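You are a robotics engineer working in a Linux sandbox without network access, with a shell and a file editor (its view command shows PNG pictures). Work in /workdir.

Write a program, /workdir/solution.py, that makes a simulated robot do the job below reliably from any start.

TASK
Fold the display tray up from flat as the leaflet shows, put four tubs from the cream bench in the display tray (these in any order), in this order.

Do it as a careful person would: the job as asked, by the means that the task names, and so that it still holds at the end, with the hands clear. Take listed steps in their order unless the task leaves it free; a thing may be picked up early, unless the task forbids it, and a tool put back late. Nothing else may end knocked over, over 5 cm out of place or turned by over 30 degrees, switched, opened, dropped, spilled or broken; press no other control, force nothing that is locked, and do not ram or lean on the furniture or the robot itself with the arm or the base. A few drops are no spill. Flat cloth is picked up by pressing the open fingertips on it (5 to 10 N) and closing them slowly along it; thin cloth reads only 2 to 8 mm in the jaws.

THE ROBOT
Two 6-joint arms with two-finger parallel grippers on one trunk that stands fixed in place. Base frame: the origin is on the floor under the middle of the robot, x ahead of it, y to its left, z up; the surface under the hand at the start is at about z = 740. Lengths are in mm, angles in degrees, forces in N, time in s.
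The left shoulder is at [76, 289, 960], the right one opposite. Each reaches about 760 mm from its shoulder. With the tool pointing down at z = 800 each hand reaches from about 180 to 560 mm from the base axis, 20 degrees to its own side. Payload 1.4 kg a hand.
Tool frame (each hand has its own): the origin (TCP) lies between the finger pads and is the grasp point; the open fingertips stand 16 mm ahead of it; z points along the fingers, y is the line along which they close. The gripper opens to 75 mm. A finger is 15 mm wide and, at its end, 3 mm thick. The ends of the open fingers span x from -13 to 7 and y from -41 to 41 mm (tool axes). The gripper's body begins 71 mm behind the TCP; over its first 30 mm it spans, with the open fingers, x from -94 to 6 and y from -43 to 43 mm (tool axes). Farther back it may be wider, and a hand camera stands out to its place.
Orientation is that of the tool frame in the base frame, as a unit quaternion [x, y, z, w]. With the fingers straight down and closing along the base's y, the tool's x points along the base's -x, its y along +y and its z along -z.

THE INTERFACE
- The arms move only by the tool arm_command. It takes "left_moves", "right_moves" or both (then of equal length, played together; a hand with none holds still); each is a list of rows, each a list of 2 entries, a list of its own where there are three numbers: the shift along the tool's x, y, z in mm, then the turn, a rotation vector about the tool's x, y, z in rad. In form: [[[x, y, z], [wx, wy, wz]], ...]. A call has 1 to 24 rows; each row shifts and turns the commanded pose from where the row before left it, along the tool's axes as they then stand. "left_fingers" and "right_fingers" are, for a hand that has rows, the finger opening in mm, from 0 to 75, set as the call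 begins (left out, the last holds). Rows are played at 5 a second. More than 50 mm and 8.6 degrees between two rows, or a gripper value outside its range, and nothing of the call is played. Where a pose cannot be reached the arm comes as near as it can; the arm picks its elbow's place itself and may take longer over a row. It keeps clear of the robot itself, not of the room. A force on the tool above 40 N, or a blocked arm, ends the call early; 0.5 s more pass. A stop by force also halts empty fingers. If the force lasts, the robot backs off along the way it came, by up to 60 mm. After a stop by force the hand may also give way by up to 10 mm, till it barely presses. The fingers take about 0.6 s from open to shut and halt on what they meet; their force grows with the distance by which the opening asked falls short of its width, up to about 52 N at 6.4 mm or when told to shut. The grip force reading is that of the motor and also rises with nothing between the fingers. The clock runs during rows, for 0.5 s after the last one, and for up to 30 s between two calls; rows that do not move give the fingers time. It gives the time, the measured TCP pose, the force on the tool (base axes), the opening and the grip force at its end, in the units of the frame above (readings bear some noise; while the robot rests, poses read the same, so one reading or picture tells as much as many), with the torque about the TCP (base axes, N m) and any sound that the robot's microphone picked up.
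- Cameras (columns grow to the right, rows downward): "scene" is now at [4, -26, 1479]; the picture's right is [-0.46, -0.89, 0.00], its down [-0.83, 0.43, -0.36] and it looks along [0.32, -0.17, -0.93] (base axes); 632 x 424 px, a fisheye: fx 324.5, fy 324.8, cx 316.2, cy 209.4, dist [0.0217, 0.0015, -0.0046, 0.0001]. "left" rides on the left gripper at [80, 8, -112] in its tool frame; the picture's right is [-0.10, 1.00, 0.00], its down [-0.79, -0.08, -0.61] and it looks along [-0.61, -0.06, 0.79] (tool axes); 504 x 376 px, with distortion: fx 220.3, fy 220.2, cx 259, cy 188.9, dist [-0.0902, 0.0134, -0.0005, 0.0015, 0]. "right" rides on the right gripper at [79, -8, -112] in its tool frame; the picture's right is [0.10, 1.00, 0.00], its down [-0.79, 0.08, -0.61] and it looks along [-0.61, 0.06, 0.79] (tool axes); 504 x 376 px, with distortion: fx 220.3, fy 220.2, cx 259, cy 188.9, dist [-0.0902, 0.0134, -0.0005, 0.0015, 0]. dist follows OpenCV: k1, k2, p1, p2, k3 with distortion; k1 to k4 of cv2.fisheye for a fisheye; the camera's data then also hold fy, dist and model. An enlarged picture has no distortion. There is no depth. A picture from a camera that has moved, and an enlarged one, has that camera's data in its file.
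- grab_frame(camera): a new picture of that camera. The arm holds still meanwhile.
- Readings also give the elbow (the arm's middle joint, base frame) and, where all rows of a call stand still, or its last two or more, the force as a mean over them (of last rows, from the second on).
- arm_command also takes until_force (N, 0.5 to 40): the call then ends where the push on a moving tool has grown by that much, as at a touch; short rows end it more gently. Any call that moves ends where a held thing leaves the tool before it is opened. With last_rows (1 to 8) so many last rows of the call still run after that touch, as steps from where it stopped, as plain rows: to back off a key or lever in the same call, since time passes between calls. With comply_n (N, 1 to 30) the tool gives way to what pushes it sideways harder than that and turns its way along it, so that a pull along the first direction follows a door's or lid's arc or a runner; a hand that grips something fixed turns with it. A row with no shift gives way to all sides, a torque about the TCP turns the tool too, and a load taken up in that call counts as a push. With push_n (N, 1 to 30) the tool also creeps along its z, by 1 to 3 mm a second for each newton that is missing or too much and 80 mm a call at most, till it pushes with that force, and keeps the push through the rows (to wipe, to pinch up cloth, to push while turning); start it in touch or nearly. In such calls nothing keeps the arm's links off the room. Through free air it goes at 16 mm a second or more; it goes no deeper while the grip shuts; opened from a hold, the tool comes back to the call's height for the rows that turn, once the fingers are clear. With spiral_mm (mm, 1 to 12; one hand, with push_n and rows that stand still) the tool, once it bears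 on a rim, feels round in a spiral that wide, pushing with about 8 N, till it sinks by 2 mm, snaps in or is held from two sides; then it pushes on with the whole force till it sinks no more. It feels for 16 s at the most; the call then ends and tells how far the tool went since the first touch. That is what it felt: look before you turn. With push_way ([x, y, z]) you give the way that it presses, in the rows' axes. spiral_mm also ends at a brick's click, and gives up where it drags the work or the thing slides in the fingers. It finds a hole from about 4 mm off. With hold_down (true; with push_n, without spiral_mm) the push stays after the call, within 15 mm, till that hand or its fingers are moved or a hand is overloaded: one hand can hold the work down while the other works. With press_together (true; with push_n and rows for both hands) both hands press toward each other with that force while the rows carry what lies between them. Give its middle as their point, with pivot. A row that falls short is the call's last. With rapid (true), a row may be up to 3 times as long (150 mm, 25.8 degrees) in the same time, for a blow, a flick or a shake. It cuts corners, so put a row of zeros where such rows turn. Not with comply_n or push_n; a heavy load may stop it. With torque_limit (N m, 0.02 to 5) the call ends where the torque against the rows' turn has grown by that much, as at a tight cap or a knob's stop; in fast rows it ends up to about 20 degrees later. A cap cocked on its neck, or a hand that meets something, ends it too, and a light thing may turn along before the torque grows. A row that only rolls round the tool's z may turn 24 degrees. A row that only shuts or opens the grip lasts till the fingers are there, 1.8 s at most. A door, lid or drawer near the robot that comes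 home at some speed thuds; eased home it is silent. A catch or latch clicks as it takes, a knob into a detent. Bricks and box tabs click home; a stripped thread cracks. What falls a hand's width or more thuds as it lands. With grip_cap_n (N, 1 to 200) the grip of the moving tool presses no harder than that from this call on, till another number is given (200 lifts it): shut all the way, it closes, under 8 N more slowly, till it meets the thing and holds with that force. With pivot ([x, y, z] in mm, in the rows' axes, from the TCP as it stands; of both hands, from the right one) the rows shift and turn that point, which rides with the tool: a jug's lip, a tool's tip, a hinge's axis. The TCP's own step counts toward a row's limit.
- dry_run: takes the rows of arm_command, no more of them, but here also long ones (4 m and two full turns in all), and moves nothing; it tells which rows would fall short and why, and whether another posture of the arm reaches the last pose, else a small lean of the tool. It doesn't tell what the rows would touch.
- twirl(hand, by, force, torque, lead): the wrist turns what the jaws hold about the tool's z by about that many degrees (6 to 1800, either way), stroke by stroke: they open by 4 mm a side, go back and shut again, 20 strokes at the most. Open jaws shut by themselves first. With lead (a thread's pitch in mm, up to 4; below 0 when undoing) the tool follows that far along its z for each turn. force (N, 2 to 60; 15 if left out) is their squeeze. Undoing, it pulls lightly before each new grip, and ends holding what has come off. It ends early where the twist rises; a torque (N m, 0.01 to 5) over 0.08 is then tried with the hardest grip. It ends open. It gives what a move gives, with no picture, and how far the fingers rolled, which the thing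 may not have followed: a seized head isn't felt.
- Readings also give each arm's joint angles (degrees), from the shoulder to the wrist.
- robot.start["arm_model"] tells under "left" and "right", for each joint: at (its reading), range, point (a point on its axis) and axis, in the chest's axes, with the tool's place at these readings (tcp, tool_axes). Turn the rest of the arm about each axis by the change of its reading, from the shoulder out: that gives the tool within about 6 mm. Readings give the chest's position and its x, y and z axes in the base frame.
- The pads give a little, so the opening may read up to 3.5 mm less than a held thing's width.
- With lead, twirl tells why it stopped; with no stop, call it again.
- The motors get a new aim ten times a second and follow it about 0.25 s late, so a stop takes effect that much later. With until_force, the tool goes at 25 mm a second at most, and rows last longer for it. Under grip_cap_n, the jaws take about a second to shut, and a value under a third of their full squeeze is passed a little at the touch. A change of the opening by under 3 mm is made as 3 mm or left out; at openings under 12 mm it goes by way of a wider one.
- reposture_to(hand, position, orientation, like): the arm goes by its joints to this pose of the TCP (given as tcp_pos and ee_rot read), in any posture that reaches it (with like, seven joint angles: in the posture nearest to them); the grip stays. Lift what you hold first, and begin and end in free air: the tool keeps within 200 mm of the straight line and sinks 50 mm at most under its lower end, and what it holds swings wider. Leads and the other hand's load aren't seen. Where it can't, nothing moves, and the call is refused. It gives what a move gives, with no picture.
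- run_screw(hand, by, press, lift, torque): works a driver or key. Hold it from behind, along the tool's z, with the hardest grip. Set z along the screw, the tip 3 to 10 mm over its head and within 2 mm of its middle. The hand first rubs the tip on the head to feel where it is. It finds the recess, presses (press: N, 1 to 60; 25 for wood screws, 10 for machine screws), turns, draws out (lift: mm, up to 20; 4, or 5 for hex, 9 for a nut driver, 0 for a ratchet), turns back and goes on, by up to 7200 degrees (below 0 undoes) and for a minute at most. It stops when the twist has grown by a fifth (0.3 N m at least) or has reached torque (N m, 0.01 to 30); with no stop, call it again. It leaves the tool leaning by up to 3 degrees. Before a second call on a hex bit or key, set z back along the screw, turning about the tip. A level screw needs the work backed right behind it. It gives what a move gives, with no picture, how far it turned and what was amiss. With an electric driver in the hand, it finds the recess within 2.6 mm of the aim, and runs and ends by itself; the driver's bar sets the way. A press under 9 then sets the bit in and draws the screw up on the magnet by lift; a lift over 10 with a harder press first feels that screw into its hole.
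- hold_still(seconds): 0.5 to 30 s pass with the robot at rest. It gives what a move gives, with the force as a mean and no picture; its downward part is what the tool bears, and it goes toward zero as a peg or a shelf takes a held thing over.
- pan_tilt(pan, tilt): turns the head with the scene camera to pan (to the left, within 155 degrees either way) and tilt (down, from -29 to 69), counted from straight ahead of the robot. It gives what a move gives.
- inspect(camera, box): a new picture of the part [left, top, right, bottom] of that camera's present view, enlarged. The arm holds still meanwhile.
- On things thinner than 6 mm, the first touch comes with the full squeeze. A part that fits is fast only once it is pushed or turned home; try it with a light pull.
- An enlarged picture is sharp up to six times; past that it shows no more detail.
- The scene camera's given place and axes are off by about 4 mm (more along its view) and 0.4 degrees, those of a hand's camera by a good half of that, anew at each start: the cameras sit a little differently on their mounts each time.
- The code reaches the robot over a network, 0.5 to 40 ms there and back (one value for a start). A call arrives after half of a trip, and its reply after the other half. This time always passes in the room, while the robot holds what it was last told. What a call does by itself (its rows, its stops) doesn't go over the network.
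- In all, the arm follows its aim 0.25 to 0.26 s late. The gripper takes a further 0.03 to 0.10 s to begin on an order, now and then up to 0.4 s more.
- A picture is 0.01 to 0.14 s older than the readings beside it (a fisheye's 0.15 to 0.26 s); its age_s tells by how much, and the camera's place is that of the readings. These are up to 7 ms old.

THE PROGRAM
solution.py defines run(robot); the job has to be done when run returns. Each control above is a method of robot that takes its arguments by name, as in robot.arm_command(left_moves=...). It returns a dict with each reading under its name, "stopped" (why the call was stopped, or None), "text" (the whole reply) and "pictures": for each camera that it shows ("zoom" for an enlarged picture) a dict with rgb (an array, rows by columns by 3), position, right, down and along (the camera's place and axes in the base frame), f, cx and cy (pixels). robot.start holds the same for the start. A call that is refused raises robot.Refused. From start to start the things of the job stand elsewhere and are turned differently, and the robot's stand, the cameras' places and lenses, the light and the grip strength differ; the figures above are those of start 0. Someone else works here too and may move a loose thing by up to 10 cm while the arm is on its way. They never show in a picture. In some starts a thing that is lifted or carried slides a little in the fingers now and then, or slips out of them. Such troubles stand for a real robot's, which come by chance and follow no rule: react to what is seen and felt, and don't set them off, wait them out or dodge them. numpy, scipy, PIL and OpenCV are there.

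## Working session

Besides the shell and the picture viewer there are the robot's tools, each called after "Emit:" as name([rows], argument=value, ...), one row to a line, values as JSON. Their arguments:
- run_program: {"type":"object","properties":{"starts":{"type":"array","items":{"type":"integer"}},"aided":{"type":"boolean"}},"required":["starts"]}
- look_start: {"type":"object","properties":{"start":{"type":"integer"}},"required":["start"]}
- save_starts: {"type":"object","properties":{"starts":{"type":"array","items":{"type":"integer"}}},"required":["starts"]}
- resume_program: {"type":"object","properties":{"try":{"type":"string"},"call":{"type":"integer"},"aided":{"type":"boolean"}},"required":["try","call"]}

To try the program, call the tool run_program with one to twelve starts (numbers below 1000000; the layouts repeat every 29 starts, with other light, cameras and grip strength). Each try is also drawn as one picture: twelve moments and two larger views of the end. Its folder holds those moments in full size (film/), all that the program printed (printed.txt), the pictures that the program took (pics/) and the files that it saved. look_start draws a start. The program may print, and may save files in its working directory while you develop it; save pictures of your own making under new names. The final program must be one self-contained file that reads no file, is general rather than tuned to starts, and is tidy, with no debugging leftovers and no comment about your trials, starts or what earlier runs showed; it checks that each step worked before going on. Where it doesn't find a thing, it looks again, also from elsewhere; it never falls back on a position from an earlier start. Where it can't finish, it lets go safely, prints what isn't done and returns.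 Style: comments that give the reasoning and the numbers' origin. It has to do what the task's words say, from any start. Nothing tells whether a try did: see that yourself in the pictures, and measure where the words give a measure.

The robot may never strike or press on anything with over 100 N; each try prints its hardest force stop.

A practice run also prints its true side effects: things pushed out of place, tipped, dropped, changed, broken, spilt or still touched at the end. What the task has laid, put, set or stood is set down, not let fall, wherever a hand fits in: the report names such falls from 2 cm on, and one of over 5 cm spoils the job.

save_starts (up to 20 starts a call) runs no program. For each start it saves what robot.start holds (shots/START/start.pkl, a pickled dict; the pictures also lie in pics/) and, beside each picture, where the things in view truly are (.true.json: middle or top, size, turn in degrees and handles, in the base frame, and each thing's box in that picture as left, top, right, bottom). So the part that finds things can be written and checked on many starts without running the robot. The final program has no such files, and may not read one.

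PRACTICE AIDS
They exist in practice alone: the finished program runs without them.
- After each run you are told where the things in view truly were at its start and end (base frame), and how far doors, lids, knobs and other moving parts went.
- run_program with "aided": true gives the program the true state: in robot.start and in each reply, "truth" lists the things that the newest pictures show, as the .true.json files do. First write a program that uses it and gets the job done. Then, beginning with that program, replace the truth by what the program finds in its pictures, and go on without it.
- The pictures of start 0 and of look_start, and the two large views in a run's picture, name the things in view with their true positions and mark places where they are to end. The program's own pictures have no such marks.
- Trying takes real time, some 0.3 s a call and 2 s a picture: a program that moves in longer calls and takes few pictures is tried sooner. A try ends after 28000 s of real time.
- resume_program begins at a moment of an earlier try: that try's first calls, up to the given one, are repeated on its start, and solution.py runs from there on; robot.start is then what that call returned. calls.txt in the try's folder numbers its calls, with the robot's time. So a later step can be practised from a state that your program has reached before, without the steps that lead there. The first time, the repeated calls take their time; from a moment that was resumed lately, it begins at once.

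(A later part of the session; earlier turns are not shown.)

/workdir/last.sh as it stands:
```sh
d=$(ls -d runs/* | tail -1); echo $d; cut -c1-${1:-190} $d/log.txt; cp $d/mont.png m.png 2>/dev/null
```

Emit:
resume_program(try="012_start24", call=32, aided=true)

```text
start 24: the program ran to its end; ended at 56 s after 30 calls; force stops 0; side effects: tub tray is still touched; tub tray front is still touched; picture: runs/013_start24/film.png
truly, at the start (base frame, mm): display tray middle [403.0, 10.0, 741.0], turned -101.0 degrees; tub middle [495.0, 258.0, 780.0], turned -127.0 degrees; display tray inside top [407.0, 9.0, 743.0], turned -101.0 degrees; tub middle [494.0, -277.0, 780.0], turned -63.0 degrees; tub middle [329.0, 260.0, 780.0], turned -120.0 degrees; tub middle [326.0, -283.0, 780.0], turned -83.0 degrees; display tray left front ear middle [325.0, 150.0, 741.0], turned to 0.0 degrees (shut 90.0, open 0.0); display tray left inner wall middle [436.0, 173.0, 741.0], turned to 0.0 degrees (shut 90.0, open 0.0); display tray left wall top middle [431.0, 147.0, 741.0], turned to 0.0 degrees (shut 90.0, open 0.0); display tray left outer wall middle [425.0, 120.0, 741.0], turned to 0.0 degrees (shut 90.0, open 0.0); display tray right front ear middle [277.0, -88.0, 741.0], turned to 0.0 degrees (shut 90.0, open 0.0); display tray right wall top middle [375.0, -127.0, 741.0], turned to 0.0 degrees (shut 90.0, open 0.0); display tray right outer wall middle [381.0, -100.0, 741.0], turned to 0.0 degrees (shut 90.0, open 0.0); display tray right inner wall middle [370.0, -153.0, 741.0], turned to 0.0 degrees (shut 90.0, open 0.0); display tray front wall middle [299.0, 31.0, 741.0], turned to 0.0 degrees (shut 90.0, open 0.0); display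 tray left back ear middle [529.0, 108.0, 741.0], turned to 0.0 degrees (shut 90.0, open 0.0)
truly, at the end (base frame, mm): display tray middle [405.0, 9.0, 742.0], turned -102.0 degrees; tub middle [495.0, 258.0, 780.0], turned -127.0 degrees; display tray inside top [409.0, 8.0, 743.0], turned -102.0 degrees; tub middle [494.0, -277.0, 780.0], turned -63.0 degrees; tub middle [329.0, 260.0, 780.0], turned -120.0 degrees; tub middle [326.0, -283.0, 780.0], turned -83.0 degrees; display tray front wall middle [301.0, 30.0, 742.0], turned to 0.2 degrees (shut 90.0, open 0.0); display tray right front ear middle [278.0, -89.0, 742.0], turned to 0.1 degrees (shut 90.0, open 0.0); display tray right outer wall middle [382.0, -102.0, 742.0], turned to 0.1 degrees (shut 90.0, open 0.0); display tray right wall top middle [376.0, -128.0, 742.0], turned to -0.0 degrees (shut 90.0, open 0.0); display tray left front ear middle [327.0, 149.0, 742.0], turned to 0.1 degrees (shut 90.0, open 0.0); display tray right inner wall middle [371.0, -155.0, 742.0], turned to -0.0 degrees (shut 90.0, open 0.0); display tray left inner wall middle [439.0, 172.0, 742.0], turned to -0.0 degrees (shut 90.0, open 0.0); display tray left wall top middle [433.0, 146.0, 742.0], turned to -0.0 degrees (shut 90.0, open 0.0); display tray left outer wall middle [428.0, 119.0, 742.0], turned to 0.1 degrees (shut 90.0, open 0.0); display tray back wall middle [508.0, -13.0, 742.0], turned to -0.0 degrees (shut 90.0, open 0.0)
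truly, parts that move: display tray left front ear turns from 90 (shut) to 0 (open) degrees: 0 at the start, 0 to 0.1 on the way, 0.1 at the end; display tray left inner wall turns from 90 (shut) to 0 (open) degrees: 0 at the start, 0 to 0 on the way, -0 at the end; display tray left wall top turns from 90 (shut) to 0 (open) degrees: 0 at the start, 0 to 0 on the way, -0 at the end; display tray left outer wall turns from 90 (shut) to 0 (open) degrees: 0 at the start, 0 to 0.1 on the way, 0.1 at the end; display tray right front ear turns from 90 (shut) to 0 (open) degrees: 0 at the start, 0 to 0.1 on the way, 0.1 at the end; display tray right wall top turns from 90 (shut) to 0 (open) degrees: 0 at the start, 0 to 0 on the way, -0 at the end; display tray right outer wall turns from 90 (shut) to 0 (open) degrees: 0 at the start, 0 to 0.1 on the way, 0.1 at the end; display tray right inner wall turns from 90 (shut) to 0 (open) degrees: 0 at the start, 0 to 0 on the way, -0 at the end
```

```bash
cd /workdir; sh last.sh
```

```text
runs/013_start24
look right (96, 139) [407.4  12. ] -100.9 
SAVE over call 35
z6 r tip [  50.4 -135.3    9.3] err [ 0.5 -2.   3. ] F [0.4 0.5 1.3] w 70.0  
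z2 r tip [  50.1 -134.9    5.4] err [ 0.3 -1.7  3.2] F [ 0.3 -0.1  2. ] w 70.0  
z0 r tip [  49.9 -135.2    3. ] err [ 0.2 -1.9  2.8] F [ 0.9 -1.1  4.1] w 70.0  
z-2 r tip [  49.8 -135.8    2.5] err [-0.  -2.5  4.3] F [ 3.5 -2.4  7.5] w 70.0  
SNAP down ([403.0, 10.0, 741.0], -101.0, 0) {}
w64 0.1 r tip [  50.2 -133.5    2.5] err [ 0.3 -3.1  4. ] F [ 3.  -2.6  7.6] w 64.0  
w60 0.3 r tip [  50.5 -132.     2.6] err [ 0.6 -3.6  3.8] F [-1.7  0.3  8.5] w 60.0  
w56 1.2 r tip [  50.4 -131.1    2.2] err [ 0.4 -4.6  3.3] F [ 2.7 -2.2  7.9] w 56.0  
SNAP close ([403.0, 10.0, 741.0], -101.0, 0) {}
a0 0.0 r tip [  49.4 -125.8    5.1] err [-0.3  0.3  2.5] F [ 3.8 -3.4  4.4] w 56.0  
SNAP a0 w56 ([407.0, 9.0, 741.0], -101.0, 0) {}
a-5 0.1 r tip [  49.2 -123.8   10.4] err [-0.3 -0.8  3. ] F [ 2.9 -3.2  6. ] w 52.8  
SNAP a-5 w53 ([408.0, 9.0, 741.0], -101.0, 0) {}
a-10 0.1 r tip [  49.3 -122.8   15.6] err [-0.2 -0.3  3.5] F [ 2.  -3.4  6.5] w 52.8  
SNAP a-10 w53 ([408.0, 9.0, 741.0], -101.0, 0) {}
a-20 0.2 r tip [  49.5 -118.5   24.8] err [ 0.1 -1.2  4.7] F [ 2.6 -2.5  7.5] w 49.5  
SNAP a-20 w50 ([407.0, 9.0, 741.0], -101.0, 0) {}
a-30 0.0 r tip [  49.4 -112.3   32.1] err [-0.2 -3.   6.6] F [ 2.  -3.9  6. ] w 44.5  
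SNAP a-30 w45 ([406.0, 9.0, 741.0], -102.0, 0) {}
a-30 0.0 r tip [  50.  -106.6   28.1] err [ 0.3 -5.7  7.3] F [ 3.2 -5.2  4.6] w 35.0  
SNAP a-30 w35 ([406.0, 9.0, 741.0], -102.0, 0) {}
a-20 0.0 r tip [  51.  -101.5   18.2] err [ 0.9 -7.2  6.2] F [-5.3  2.7  5.4] w 24.8  
SNAP a-20 w25 ([406.0, 9.0, 742.0], -102.0, 0) {}
a-10 0.0 r tip [ 52.3 -95.4  10.1] err [ 2.1 -9.6  4.5] F [-4.1  1.6  7.2] w 14.5  
SNAP a-10 w15 ([405.0, 9.0, 742.0], -102.0, 0) {}
```

View /workdir/m.png

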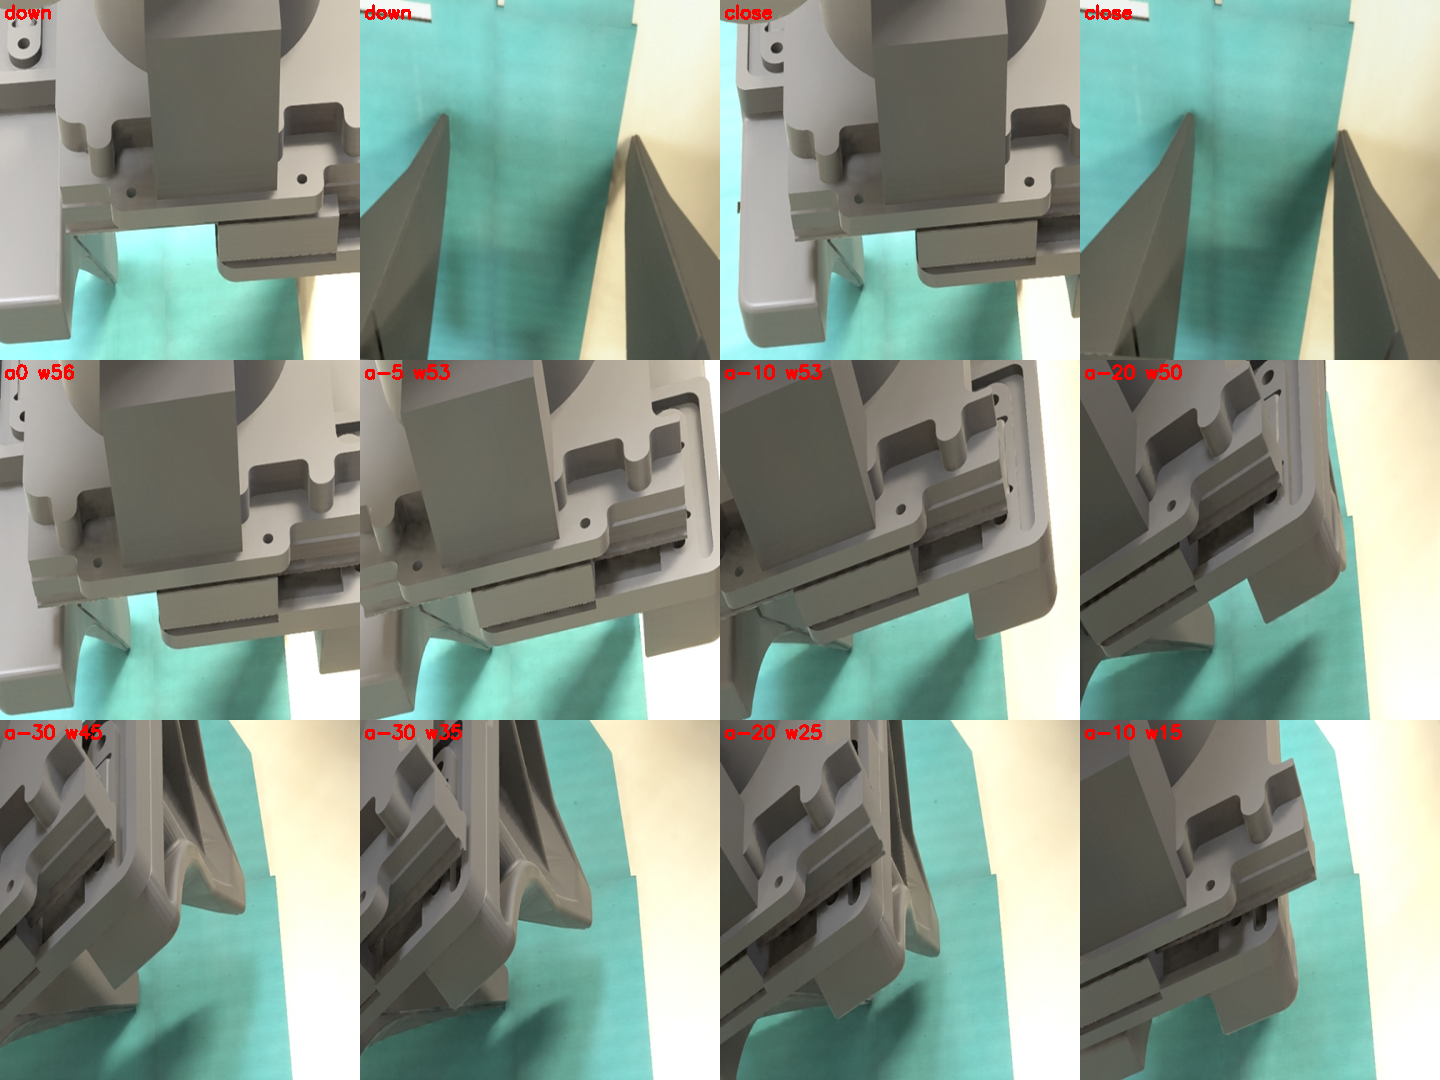

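```bash
cd /workdir && ls && wc -l dev/*.py && cat dev/lib0.py dev/cam.py dev/kin.py
```

```text
cal24.pkl
cal27.pkl
calfit.pkl
dev
geo.py
last.sh
m.png
m2.png
mk.py
mk.sh
pics
runs
shots
solution.py
start0
summ.py
t.py
   17 dev/cam.py
  153 dev/core.py
   21 dev/e1.py
   18 dev/e2.py
   21 dev/e3.py
   18 dev/e4.py
   22 dev/e5.py
   23 dev/e6.py
   19 dev/e7.py
  130 dev/est.py
   43 dev/flat.py
   55 dev/kin.py
    9 dev/lib0.py
   93 dev/lib1.py
  642 total
import cv2, numpy as np, pickle, time
from scipy.spatial.transform import Rotation as Rot
np.set_printoptions(precision=1,suppress=True,linewidth=160)
def rv(v): return Rot.from_rotvec(np.asarray(v,float)).as_matrix()
def Rz(d): return rv([0,0,np.radians(d)])
def Ry(d): return rv([0,np.radians(d),0])
def Rx(d): return rv([np.radians(d),0,0])
DOWN=np.diag([-1.,1,-1])
def logR(R): return Rot.from_matrix(R).as_rotvec()
def project(pic,P):
    """Base-frame points to pixels, for the pinhole, radial and fisheye cameras."""
    d=np.asarray(P,float)-pic['position']
    z=np.maximum(d@pic['along'],1e-3);x=d@pic['right']/z;y=d@pic['down']/z
    m=pic.get('model');r2=x*x+y*y
    if m=='fisheye':
        k=pic['dist'];r=np.sqrt(r2)+1e-12;t=np.arctan(r);t2=t*t
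        s=t*(1+t2*(k[0]+t2*(k[1]+t2*(k[2]+t2*k[3]))))/r;x,y=x*s,y*s
    elif m=='radial':
        k1,k2,p1,p2,k3=pic['dist'];s=1+r2*(k1+r2*(k2+r2*k3))
        x,y=x*s+2*p1*x*y+p2*(r2+2*x*x),y*s+p1*(r2+2*y*y)+2*p2*x*y
    return np.stack([x*pic['f']+pic['cx'],y*pic.get('fy',pic['f'])+pic['cy']],-1)
def topview(pic,z,x0,x1,y0,y1,s):
    X,Y=np.meshgrid(np.arange(x1,x0,-s),np.arange(y1,y0,-s),indexing='ij')
    uv=project(pic,np.stack([X,Y,0*X+z],-1)).astype('f4')
    return cv2.remap(pic['rgb'],uv[...,0],uv[...,1],cv2.INTER_LINEAR)
def unit(v): v=np.asarray(v,float);return v/np.linalg.norm(v)
class Kin:
    """Six-joint chain from robot.start['arm_model'] (the third listed joint is fixed)."""
    IDX=[0,1,3,4,5,6]
    def __init__(s,m,chest):
        s.q0=np.radians(np.array(m['at'])[s.IDX]); s.lim=np.radians(np.array(m['range'])[s.IDX])
        s.pt=np.array(m['point'],float)[s.IDX]+chest
        s.ax=np.array(m['axis'],float)[s.IDX]; s.ax/=np.linalg.norm(s.ax,axis=1)[:,None]
        s.p0=np.array(m['tcp'],float)+chest
        U,_,V=np.linalg.svd(np.array(m['tool_axes'],float).T); s.R0=U@V
    def chain(s,q):
        R=np.eye(3);t=np.zeros(3);pts=[];axs=[]
        for a,p,d in zip(s.ax,s.pt,q-s.q0):
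            pw=R@p+t; pts.append(pw); axs.append(R@a)
            R=R@cv2.Rodrigues(a*d)[0]; t=pw-R@p
        return R@s.p0+t,R@s.R0,np.array(pts),np.array(axs)
    def fk(s,q): return s.chain(q)[:2]
    def jac(s,q):
        p,R,pts,axs=s.chain(q)
        return p,R,np.vstack([np.cross(axs,p-pts).T,axs.T])
    def ik(s,p,R,q=None):
        q=(s.q0 if q is None else q).copy();W=np.array([1,1,1,200,200,200.])
        for i in range(60):
            pc,Rc,J=s.jac(q); e=np.r_[p-pc,cv2.Rodrigues(R@Rc.T)[0].ravel()]*W
            if np.abs(e).max()<.02: break
            J=J*W[:,None]; d=np.linalg.solve(J.T@J+25*np.eye(6),J.T@e)
            q=q+d*min(1,.4/np.abs(d).max())
        return q,np.abs(e).max()
    def margin(s,q): return np.degrees(np.minimum(q-s.lim[:,0],s.lim[:,1]-q))
    def prep(s):
        s.b=s.pt[0,:2]; n=s.ax[1]
        A=np.c_[s.ax[4],-s.ax[5]]; t=np.linalg.lstsq(A,s.pt[5]-s.pt[4],rcond=None)[0]
        W=s.pt[4]+t[0]*s.ax[4]; s.w=s.R0.T@(W-s.p0)
        u=np.cross(n,[0,0,1.]); s.az0=np.arctan2(u[1],u[0])
        f=lambda P: complex((P[:2]-s.b)@u[:2],P[2])
        s.P2=f(s.pt[1]); s.l1=f(s.pt[2])-s.P2; s.l2=f(s.pt[3])-f(s.pt[2]); s.l3=f(W)-f(s.pt[3])
        s.z0=complex(s.R0[:,2]@u,s.R0[2,2]); return s
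    def solve(s,p,R):
        """Closed-form elbow-up joint angles, or None beyond the reach."""
        W=p+R@s.w; d=W[:2]-s.b; az=np.arctan2(d[1],d[0]); u=np.array([np.cos(az),np.sin(az),0])
        wrap=lambda a:(a+np.pi)%(2*np.pi)-np.pi
        turn=complex(R[:,2]@u,R[2,2])/s.z0; turn/=abs(turn)
        P4=complex(np.hypot(*d),W[2])-s.l3*turn-s.P2
        a,b,c=abs(s.l1),abs(s.l2),abs(P4)
        if c>=a+b-1e-6 or c<20: return None
        l1=a*np.exp(1j*(np.angle(P4)+np.arccos((a*a+c*c-b*b)/(2*a*c))))
        t1,t2,t3=-np.angle(l1/s.l1),-np.angle((P4-l1)/s.l2),-np.angle(turn)
        M=Rz(np.degrees(az-s.az0))@cv2.Rodrigues(s.ax[1]*t3)[0]
        def about(k,v,w): return np.arctan2(k@np.cross(v,w),v@w-(k@v)*(k@w))
        E=M.T@R; d5=about(s.ax[4],s.R0[:,2],E[:,2])
        d6=about(s.ax[5],s.R0[:,0],cv2.Rodrigues(-s.ax[4]*d5)[0]@E[:,0])
        q=s.q0+[wrap(az-s.az0)*s.ax[0,2],t1,t2-t1,t3-t2,d5,d6]
        mid=s.lim.mean(1); return mid+wrap(q-mid)
    def slack(s,p,R):
        q=s.solve(p,R)
        return -99 if q is None else s.margin(q).min()
```

```bash
cd /workdir && cat dev/est.py
```

```text
from scipy.ndimage import map_coordinates
TH=3.0
def _panels():
    out={'base':(None,None,None,[(-88.3,-81.5),(88.3,-81.5),(88.3,81.5),(-88.3,81.5)])}
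    for w,sy in(('N',-1),('F',1)):
        out[w]=('base',(0,81.5*sy,TH/2),(sy,0,0),[(x,y*sy) for x,y in[(-85.3,81.5),(85.3,81.5),(85.3,129.5),(-85.3,129.5)]])
        for e,sx in(('L',-1),('R',1)):
            out[w+e]=(w,(85*sx,0,TH/2),(0,-sx,0),[(x*sx,y*sy) for x,y in[(85,84),(158,84),(162.2,88),(162.2,112),(137,124.2),(85,127.6)]])
    for e,sx in(('L',-1),('R',1)):
        for n,par,x0,x1,y0,y1 in((e,'base',88.3,136.3,82.8,82.8),(e+'t',e,136.3,143.1,78.6,78.6),(e+'i',e+'t',143.1,189,78.6,76.1)):
            out[n]=(par,(x0*sx,0,TH/2),(0,-sx,0),[(x0*sx,-y0),(x1*sx,-y1),(x1*sx,y1),(x0*sx,y0)])
    return out
PANELS=_panels();HINGES=[n for n in PANELS if n!='base']
def panel_frames(ang):
    F={'base':(np.eye(3),np.zeros(3))}
    for n,a in zip(HINGES,ang):
        par,piv,ax,_=PANELS[n];R,t=F[par];M=cv2.Rodrigues(np.array(ax,float)*a)[0]
        F[n]=(R@M,R@(piv-M@piv)+t)
    return F
def _samples(step=5):
    S={}
    for n,(_,_,_,poly) in PANELS.items():
        P=[];T=[];poly=np.array(poly,float)
        for a,b in zip(poly,np.roll(poly,-1,0)):
            L=np.linalg.norm(b-a);k=int(L/step)
            for u in (np.arange(k)+.5)/max(k,1):
                p=a+(b-a)*u
                if abs(p[0])>188 and 24<abs(p[1])<62: continue
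                P.append([*p,0]);T.append([*(b-a)/L,0])
        S[n]=(np.array(P),np.array(T))
    return S
SAMPLES=_samples()
def tray_points(t):
    "edge samples (lower face, upper face, tangent) in the base frame for the tray state t = x, y, yaw, angles"
    Q=Rz(np.degrees(t[2]));c=np.array([t[0],t[1],740.]);lo=[];hi=[];tn=[]
    for n,(R,o) in panel_frames(t[3:]).items():
        P,T=SAMPLES[n];R=Q@R;p=P@R.T+Q@o+c;lo.append(p);hi.append(p+R[:,2]*TH);tn.append(T@R.T)
    return lo,hi,tn
def tealness(rgb):
    f=cv2.GaussianBlur(rgb.astype('f4'),(0,0),.7)
    return ((f[...,1]+f[...,2])/2-f[...,0])/(f.sum(-1)+30)
def moved(pic,x):
    o=dict(pic);R=cv2.Rodrigues(np.array(x[3:],float))[0];o['position']=pic['position']+x[:3]
    for k in('right','down','along'):o[k]=R@pic[k]
    return o
def in_view(pic,P):
    d=P-pic['position'];return d@pic['along']>.5*np.linalg.norm(d,axis=1)
def tray_mask(pic,lo,hi):
    mask=np.zeros(pic['rgb'].shape[:2],'u1')
    for a,b in zip(lo,hi):
        P=np.vstack([a,b]);P=P[in_view(pic,P)]
        if len(P)>2: cv2.fillConvexPoly(mask,cv2.convexHull(np.round(project(pic,P)*8).astype('i4')),1,shift=3)
    return mask
def silhouette(pic,t):
    lo,hi,tn=tray_points(t);mask=tray_mask(pic,lo,hi);lo,hi,tn=map(np.vstack,(lo,hi,tn))
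    a,b=project(pic,lo),project(pic,hi);d=project(pic,lo+tn)-a;L=np.linalg.norm(d,axis=1);n=np.c_[d[:,1],-d[:,0]]/(L[:,None]+1e-9)
    good=in_view(pic,lo)&(L>.25*pic['f']/np.linalg.norm(lo-pic['position'],axis=1));I=[];U=[];N=[];UV=[]
    for s in(1,-1):
        up=((b-a)*n).sum(1)*s>0;uv=np.where(up[:,None],b,a);ok=good.copy()
        for k in(2,5):
            q=uv+s*k*n;ok&=map_coordinates(mask,[q[:,1],q[:,0]],order=0,cval=1)==0
        I.append(np.flatnonzero(ok));U.append(up[ok]);N.append(s*n[ok]);UV.append(uv[ok])
    return np.concatenate(I),np.concatenate(U),np.vstack(UV),np.vstack(N)
def find_edges(red,teal,uv,n,rad):
    s=np.arange(-rad-4,rad+4.01,.5);S=uv[:,None]+s[None,:,None]*n[:,None]
    r,tl=(map_coordinates(im,[S[...,1],S[...,0]],order=1,cval=np.nan) for im in(red,teal))
    d=np.nan_to_num(r[:,10:-6]-r[:,6:-10]);ok=(tl[:,:-16]>.07)&(tl[:,16:]<.04)&(r[:,16:]>r[:,:-16]+25)
    sc=np.where(ok,d,0)*(1-.5*np.abs(s[8:-8])/rad);j=sc.argmax(1).clip(1,d.shape[1]-2);i=np.arange(len(j))
    a,b,c=d[i,j-1],d[i,j],d[i,j+1];off=s[8:-8][j]+.5*np.clip(.5*(a-c)/np.minimum(a-2*b+c,-1e-6),-1,1)
    return uv+n*off[:,None],sc[i,j]>10
def gravity(k,q):
    p,R,pts,axs=k.chain(q)
    M=[(1.4,(pts[1]+pts[2])/2,1),(1.0,(pts[2]+pts[3])/2,2),(.45,(pts[3]+pts[4])/2,3),(.4,p+R@[-44,0,-160],4),(.7,p+R@[-35,0,-95],5)]
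    return np.array([sum(m*np.cross(c-pts[j],[0,0,-9.81e-3])@axs[j] for m,c,l in M if l>=j) for j in range(6)])
def shift_to(d):
    "maps a small motion (shift, turn) of one point of a body to that of the point d away"
    T=np.eye(6);T[:3,3:]=np.cross(d,np.eye(3)).T*-1;return T
class Est:
    ARM={'left':slice(0,24),'right':slice(24,48)};SCENE=slice(48,54);TRAY=slice(54,69);SLIP=slice(69,75)
    def __init__(s,K):
        r=np.radians;s.K=K
        arm=np.r_[r([1,2,2,2.5,1,2.5]),r([.01,.15,.15,.5,.5,.3]),[2,2,2],r([.4,.4,.4]),[1.5,1.5,3],r([.25]*3)]
        s.x=np.zeros(75);s.P=np.diag(np.r_[arm,arm,[3,3,5],r([.4]*3),[50,50,.3],[1e-4]*12,np.ones(6)]**2)
    def arm_map(s,h,p,R):
        k=s.K[h];q=k.solve(p,R)
        if q is None:q=k.ik(p,R)[0]
        J=k.jac(q)[2];A=np.zeros((6,75));A[:,s.ARM[h]][:,:18]=np.c_[J,J*gravity(k,q),shift_to(p-k.pt[0])];return A
    def true(s,h,p,R):
        e=s.arm_map(h,p,R)@s.x;return p+e[:3],rv(e[3:])@R
    def aim(s,h,p,R):
        a,B=p,R
        for _ in range(2):
            e=s.arm_map(h,a,B)@s.x;a,B=p-e[:3],rv(-e[3:])@R
        return a,B
    def cam_map(s,pic,h=None,pose=None):
        if h is None:
            A=np.zeros((6,75));A[:,s.SCENE]=np.eye(6)
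        else:
            p,R=pose;A=s.arm_map(h,p,R);A[:,s.SLIP]=np.eye(6);A=shift_to(pic['position']-p)@A
            C=np.c_[pic['right'],pic['down'],pic['along']] if 0 else R@MOUNT[h]
            A[:,s.ARM[h]][:,18:]=np.kron(np.eye(2),C)
        return A
    def reset(s,idx,sd,val=None):
        idx=np.arange(75)[idx];s.P[idx,:]=0;s.P[:,idx]=0;s.P[idx,idx]=np.square(sd)
        if val is not None:s.x[idx]=val
    def update(s,pic,h=None,pose=None,rads=(24,24,12,6,3,3),slip=1):
        A=s.cam_map(pic,h,pose);s.reset(s.SLIP,np.r_[[.6]*3,np.radians([.25]*3)]*slip,0)
        M=np.vstack([A,np.eye(75)[s.TRAY]]);z0=M@s.x;C=M@s.P@M.T;Ci=np.linalg.inv(C);z=z0.copy()
        red=cv2.GaussianBlur(pic['rgb'][...,0].astype('f4'),(0,0),.6);teal=tealness(pic['rgb'])
        free=np.flatnonzero(np.sqrt(np.diag(C))>2e-4);px=pic['f']/220 if h else pic['f']/900
        for rad in rads:
            cam=moved(pic,z[:6]);I,U,uv,n=silhouette(cam,z[6:])
            if len(I)<10:return None
            e,ok=find_edges(red,teal,uv,n,max(rad*px,3));total=len(I);I,U,e,n=I[ok],U[ok],e[ok],n[ok]
            if len(I)<10:return None
            def pts(t):
                lo,hi,_=tray_points(t);return np.where(U[:,None],np.vstack(hi)[I],np.vstack(lo)[I])
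            res=lambda z,P:((project(moved(pic,z[:6]),P)-e)*n).sum(1)
            P=pts(z[6:]);r=res(z,P);J=np.zeros((len(r),21))
            for j in free:
                d=np.zeros(21);d[j]=1e-4;J[:,j]=(res(z+d,P if j<6 else pts((z+d)[6:]))-r)/1e-4
            sc=max(rad/6,.6)*px;dz=np.zeros(21)
            for _ in range(5):
                w=1/(1+((r+J@dz)/sc)**2)/sc**2/3;H=(J.T*w)@J
                dz=-np.linalg.solve(H+Ci,(J.T*w)@r+Ci@(z-z0))
            z=z+dz;r=r+J@dz
        G=s.P@M.T@Ci;s.x=s.x+G@(z-z0);s.P=s.P-G@(C-np.linalg.inv(H+Ci))@G.T;s.P=(s.P+s.P.T)/2
        s.dbg=(e,r/px,moved(pic,z[:6]))
        return int((abs(r)<px).sum()),total
MOUNT={h:np.c_[unit([-.1*g,.995,0]),unit([-.786,-.08*g,-.613]),unit([-.61,-.063*g,.79])] for h,g in(('left',1),('right',-1))}
```

```bash
cd /workdir && cat dev/core.py dev/e7.py mk.py last.sh
```

```text
HANDS=('left','right');SIDE={'left':1,'right':-1}
def toolR(z,y):
    z=unit(z);y=np.asarray(y,float);y=unit(y-z*(y@z));return np.c_[np.cross(y,z),y,z]
def angle(A,B): return np.degrees(np.linalg.norm(logR(A.T@B)))
TIP=np.array([6.,1.2,16.])
def find_tips(pic,guess):
    "the two fingertips (dark on a lighter ground) near their expected pixels"
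    g=cv2.GaussianBlur(pic['rgb'][...,1].astype('f4'),(0,0),.8);k=pic['f']/150;out=[]
    for u,v in guess:
        x0,y0=max(int(u-9*k),0),max(int(v-9*k),0);roi=g[y0:int(v+14*k),x0:int(u+9*k)]
        bg=np.percentile(roi[:int(3*k)],20);fg=np.percentile(roi[-int(4*k):],15)
        if bg<fg+35:return None
        n,lab,st,_=cv2.connectedComponentsWithStats((roi<(bg+fg)/2).astype('u1'))
        j=1+st[1:,4].argmax();ys,xs=np.nonzero(lab==j);top=ys.min()
        if top<2:return None
        band=ys<top+1.5*k;out.append([x0+xs[band].mean(),y0+top-.5])
    return np.array(out)
class Bot:
    def __init__(s,robot,model=None):
        s.r=robot;s.last=robot.start;m=model or robot.start['arm_model'];s.model=m
        s.K={h:Kin(m[h],np.array([0,0,960.])).prep() for h in HANDS};s.E=Est(s.K)
        s.cmd={h:s.meas(h) for h in HANDS};s.ims=[]
    def meas(s,h): return np.array(s.last[h+'_tcp_pos'],float),Rot.from_quat(s.last[h+'_ee_rot']).as_matrix()
    def force(s,h): return np.array(s.last[h+'_ft_force'],float)
    def width(s,h): return s.last[h+'_gripper_width']
    def rows(s,paths,**kw):
        "plays commanded poses, one a row"
        rows={}
        for h,L in paths.items():
            c,Rc=s.cmd[h];rows[h]=[]
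            for p,R in L:
                rows[h].append([(Rc.T@(p-c)).tolist(),logR(Rc.T@R).tolist()]);c,Rc=np.array(p,float),R
            s.cmd[h]=(c,Rc)
        n=max(map(len,rows.values()))
        for h in rows: rows[h]+=[[[0,0,0],[0,0,0]]]*(n-len(rows[h]))
        for i in range(0,n,24):
            s.last=s.r.arm_command(**{h+'_moves':rows[h][i:i+24] for h in rows},**kw)
            if s.last['stopped'] or 'out of reach' in s.last['text']:
                log('!!',s.last['stopped'],[l for l in s.last['text'].split('\n') if 'reach' in l])
                for h in rows:s.cmd[h]=s.meas(h)
                return False
        return True
    def line(s,h,poses,step=30,rstep=7):
        out=[];c,Rc=s.cmd[h]
        for p,R in poses:
            n=max(1,int(np.ceil(max(np.linalg.norm(p-c)/step,angle(Rc,R)/rstep))));w=logR(Rc.T@R)
            out+=[(c+(p-c)*i/n,Rc@rv(w*i/n)) for i in range(1,n+1)];c,Rc=p,R
        return out
    def go(s,step=30,rstep=7,hold=0,**kw):
        "straight moves through true poses; a hand takes one pose or a list"
        paths={}
        for h in HANDS:
            L=kw.pop(h,None)
            if L is None:continue
            L=[s.E.aim(h,*t) for t in (L if isinstance(L,list) else [L])]
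            for t in L:
                if s.K[h].slack(*t)<0: log('SLACK',h,s.K[h].slack(*t),s.K[h].solve(*t))
            paths[h]=s.line(h,L,step,rstep);paths[h]+=paths[h][-1:]*hold
        return s.rows(paths,**kw)
    def stay(s,h,n=1,**kw): return s.rows({h:[s.cmd[h]]*n},**kw)
    def swing(s,**kw):
        "joint-space moves to true poses"
        paths={}
        for h in HANDS:
            t=kw.pop(h,None)
            if t is None:continue
            t=s.E.aim(h,np.array(t[0],float),t[1]);k=s.K[h];q0=k.solve(*s.cmd[h]);q1=k.solve(*t)
            assert q1 is not None,(h,'far');assert k.margin(q1).min()>0,(h,np.degrees(q1))
            P=[k.fk(q0+(q1-q0)*u) for u in np.linspace(0,1,11)]
            n=max(1,*[int(np.ceil(10*max(np.linalg.norm(a[0]-b[0])/42,angle(a[1],b[1])/7.5))) for a,b in zip(P,P[1:])])
            paths[h]=[k.fk(q0+(q1-q0)*i/n) for i in range(1,n)]+[t]
        return s.rows(paths,**kw)
    def frame(s):
        t=s.E.x[Est.TRAY];s.c=np.array([t[0],t[1],740.]);s.Q=Rz(np.degrees(t[2]))
    def T(s,*v): return s.c+s.Q@np.array(v,float)
    def tip(s,P,R,y=0,x=0):
        R=s.Q@R;return s.T(*P)-R@[x,y,16],R
    def where(s,h,y=0,x=0):
        p,R=s.E.true(h,*s.meas(h));return s.Q.T@(p+R@[x,y,16]-s.c)
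    def look(s,h,**kw):
        r=s.r.grab_frame(camera=h);pic=r['pictures'][h];res=s.E.update(pic,h,s.meas(h),**kw);s.frame()
        log('look',h,res,s.c[:2],round(np.degrees(s.E.x[56]),1),np.degrees(s.E.x[57:69]).round().astype(int) if s.E.x[57:69].any() else '');return res
    def hand_cam(s,h):
        p,R=s.meas(h);C=R@MOUNT[h]
        return dict(position=p+R@[79.5,8*SIDE[h],-112],right=C[:,0],down=C[:,1],along=C[:,2],f=220.3,cx=259,cy=188.9)
    def zoom(s,c,P,half):
        pic=s.scene if c=='scene' else s.hand_cam(c)
        W,H=(632,424) if c=='scene' else (504,376)
        u,v=project(pic,P);h=np.clip(half*pic['f']/np.linalg.norm(P-pic['position']),20,H/2-1)
        u=np.clip(u,h,W-h);v=np.clip(v,h,H-h)
        s.seen=s.r.inspect(camera=c,box=[int(u-h),int(v-h),int(u+h),int(v+h)]);return s.seen['pictures']['zoom']
    def see_tips(s,h):
        p,R=s.meas(h);w=s.width(h)/2;pic=s.zoom(h,p+R@[6,0,16],54);E=s.E
        P=np.array([p+R@(TIP*[1,g,1]+[0,g*w,0]) for g in(1,-1)]);idx=np.arange(75)[E.ARM[h]][18:];C=np.kron(np.eye(2),R@MOUNT[h])
        f=lambda m:project(moved(pic,C@m),P).ravel()
        m=E.x[idx];uv=find_tips(pic,f(m).reshape(2,2))
        if uv is None:log('no tips');return False
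        J=np.zeros((4,75));J[:,idx]=np.array([(f(m+d)-f(m))/1e-4 for d in np.eye(6)*1e-4]).T
        G=E.P@J.T@np.linalg.inv(J@E.P@J.T+np.eye(4)*(.12*pic['f']/150)**2);E.x=E.x+G@(uv.ravel()-f(m));E.P=E.P-G@J@E.P
        log('tips',h,uv.ravel()-f(m),uv.ravel()-f(E.x[idx]),E.x[idx[:3]]);s.frame();return True
    def find_flat(s):
        s.scene=s.r.grab_frame(camera='scene')['pictures']['scene']
        top=topview(s.scene,742,100,900,-550,550,2);m=(tealness(top)>.1).astype('u1')
        n,lab,st,_=cv2.connectedComponentsWithStats(cv2.morphologyEx(m,cv2.MORPH_CLOSE,np.ones((3,3))));j=1+st[1:,4].argmax()
        P=np.array([900,550])-2.*np.argwhere(lab==j);c=P.mean(0);v=np.linalg.eigh(np.cov(P.T))[1][:,1];v=v*-np.sign(v[1])
        s.E.reset(slice(54,57),[15,15,.1],[*c,np.arctan2(v[1],v[0])]);s.frame()
        res=s.E.update(s.zoom('scene',s.c,235),rads=(16,12,6,3,3));s.frame();log('flat',len(P)*4,res,s.c,np.degrees(s.E.x[56]))
    def calibrate(s):
        s.last=s.r.pan_tilt(pan=0,tilt=60)
        s.park={h:(np.array([230,430*SIDE[h],980.]),DOWN) for h in HANDS}
        s.swing(**s.park,left_fingers=75,right_fingers=75);s.find_flat()
        for h in HANDS:
            g=SIDE[h]
            for i,(dx,dy,z,yaw,tx,ty) in enumerate([(-70,60,150,0,0,0),(-30,90,110,-70,-20,0),(-100,60,100,-50,0,-25),(0,30,110,45,-20,-10)]):
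                P=s.c+[dx,dy*g,z];R=Rx(tx*g)@Ry(ty)@Rz(yaw*g)@DOWN
                while s.K[h].slack(P,R)<4:P=P+10*unit([*(np.array([250,200*g])-P[:2]),0])
                s.swing(**{h:(P,R)});s.stay(h)
                if i==0:s.see_tips(h)
                s.look(h)
            s.swing(**{h:(P+[-40,200*g,90],DOWN)})
    # development aids
    def show(s,h,tag='',y=0):
        p,R=s.meas(h);c,Rc=s.cmd[h]
        extra=[l for l in s.last['text'].split('\n') if not l.startswith(('t:','left_','right_','chest','head','left joints','right joints'))]
        log(tag,h[0],'tip',s.where(h,y),'err',s.Q.T@(p-c),'F',s.Q.T@s.force(h),'w',s.width(h),s.last['stopped'] or '',extra or '')
    def snap(s,tag,P,cams=('scene',),half=90):
        tr={}
        for c in cams:
            pic=s.zoom(c,P,half if c!='scene' else max(half,130));tr.update({t['name']:t for t in s.seen.get('truth',[])})
            im=cv2.resize(pic['rgb'],(360,360),interpolation=cv2.INTER_AREA)[...,::-1]
            im=((im/255.)**.8*255).astype('u1').copy();cv2.putText(im,tag,(4,18),0,.6,(0,0,255),2);s.ims.append(im)
        I=s.ims+[s.ims[0]*0]*(-len(s.ims)%4)
        cv2.imwrite('mont.png',np.vstack([np.hstack(I[i:i+4]) for i in range(0,len(I),4)]))
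        t=tr.get('display tray')
        log('SNAP',tag,t and (t['centre'],t['yaw'],t['tilt']),{k[13:]:t['now'] for k,t in tr.items() if abs(t.get('now',0))>.6})
        return tr
    def save(s,name):
        pickle.dump({k:v for k,v in s.__dict__.items() if k not in('r','K','E','ims','seen','last')}|{'_x':s.E.x,'_P':s.E.P},open(name+'.state','wb'));log('SAVE',name,'call',s.r.n)
class Count:
    def __init__(s,r,n=0):s.r=r;s.start=r.start;s.n=n;s.Refused=r.Refused
    def __getattr__(s,k):
        f=getattr(s.r,k)
        def g(**kw):s.n+=1;return f(**kw)
        return g
def restore(robot,blob,n):
    import base64,zlib
    d=pickle.loads(zlib.decompress(base64.b64decode(blob)));b=Bot.__new__(Bot);b.r=Count(robot,n);b.ims=[]
    b.K={h:Kin(d['model'][h],np.array([0,0,960.])).prep() for h in HANDS};b.E=Est(b.K);b.E.x=d.pop('_x');b.E.P=d.pop('_P');b.__dict__.update(d)
    b.last=robot.start
    if 'left_tcp_pos' not in b.last:b.last=b.r.hold_still(seconds=.5)
    return b
LOG=open('log.txt','w')
def log(*a): print(*a,file=LOG,flush=True)
def run(robot):
    b=restore(robot,BLOB,NCALL)
    RL=toolR([1,0,-.6],[0,1,0])
    if RL[2,0]<0: RL=toolR([1,0,-.6],[0,-1,0])
    R0=toolR([0,0,-1],[0,-1,0]);X=50;RR=Rx(4.5)@R0
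    b.swing(left=b.tip([-170,-105,120],RL),right=b.tip([X,-133,100],RR,35),right_fingers=70)
    b.go(right=b.tip([X,-133,15],RR,35));b.look('right')
    b.save('over')
    V=b.T(X,-100,15);C=('left',)
    for z in (6,2,0,-2):
        b.go(right=b.tip([X,-133,z],RR,35));b.show('right',f'z{z}',35)
    b.snap('down',V,('left','right'),50)
    for w in (64,60,56):
        b.stay('right',1,right_fingers=w);b.show('right',f'w{w} '+str(b.last['right_grip_force']),b.width('right')/2)
    b.snap('close',V,('left','right'),50)
    p,R=b.E.true('right',*b.cmd['right']);P=b.Q.T@(p+R@[0,-28,16]-b.c)
    for a,w in ((0,56),(-5,53),(-10,53),(-20,50),(-30,45),(-30,35),(-20,25),(-10,15)):
        b.go(right=b.tip(P,Rx(a)@R0,-w/2),right_fingers=w,rstep=3);b.show('right',f'a{a} '+str(b.last['right_grip_force']),w/2)
        b.snap(f'a{a} w{w}',V,C,50)
# python3 mk.py EXP [RUN STATE] : builds solution.py, with a saved state for resume_program
import sys,base64,zlib,re,os
s=''.join(open(f'dev/{f}.py').read() for f in('lib0','cam','kin','est','core','steps') if os.path.exists(f'dev/{f}.py'))
if len(sys.argv)>2:
    n=int(re.search(r'SAVE %s call (\d+)'%sys.argv[3],open(f'runs/{sys.argv[2]}/log.txt').read())[1]);print('resume at call',n)
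    s+='BLOB=%r\nNCALL=%d\n'%(base64.b64encode(zlib.compress(open(f'runs/{sys.argv[2]}/{sys.argv[3]}.state','rb').read())),n)
open('solution.py','w').write(s+open(f'dev/{sys.argv[1]}.py').read())
d=$(ls -d runs/* | tail -1); echo $d; cut -c1-${1:-190} $d/log.txt; cp $d/mont.png m.png 2>/dev/null
```

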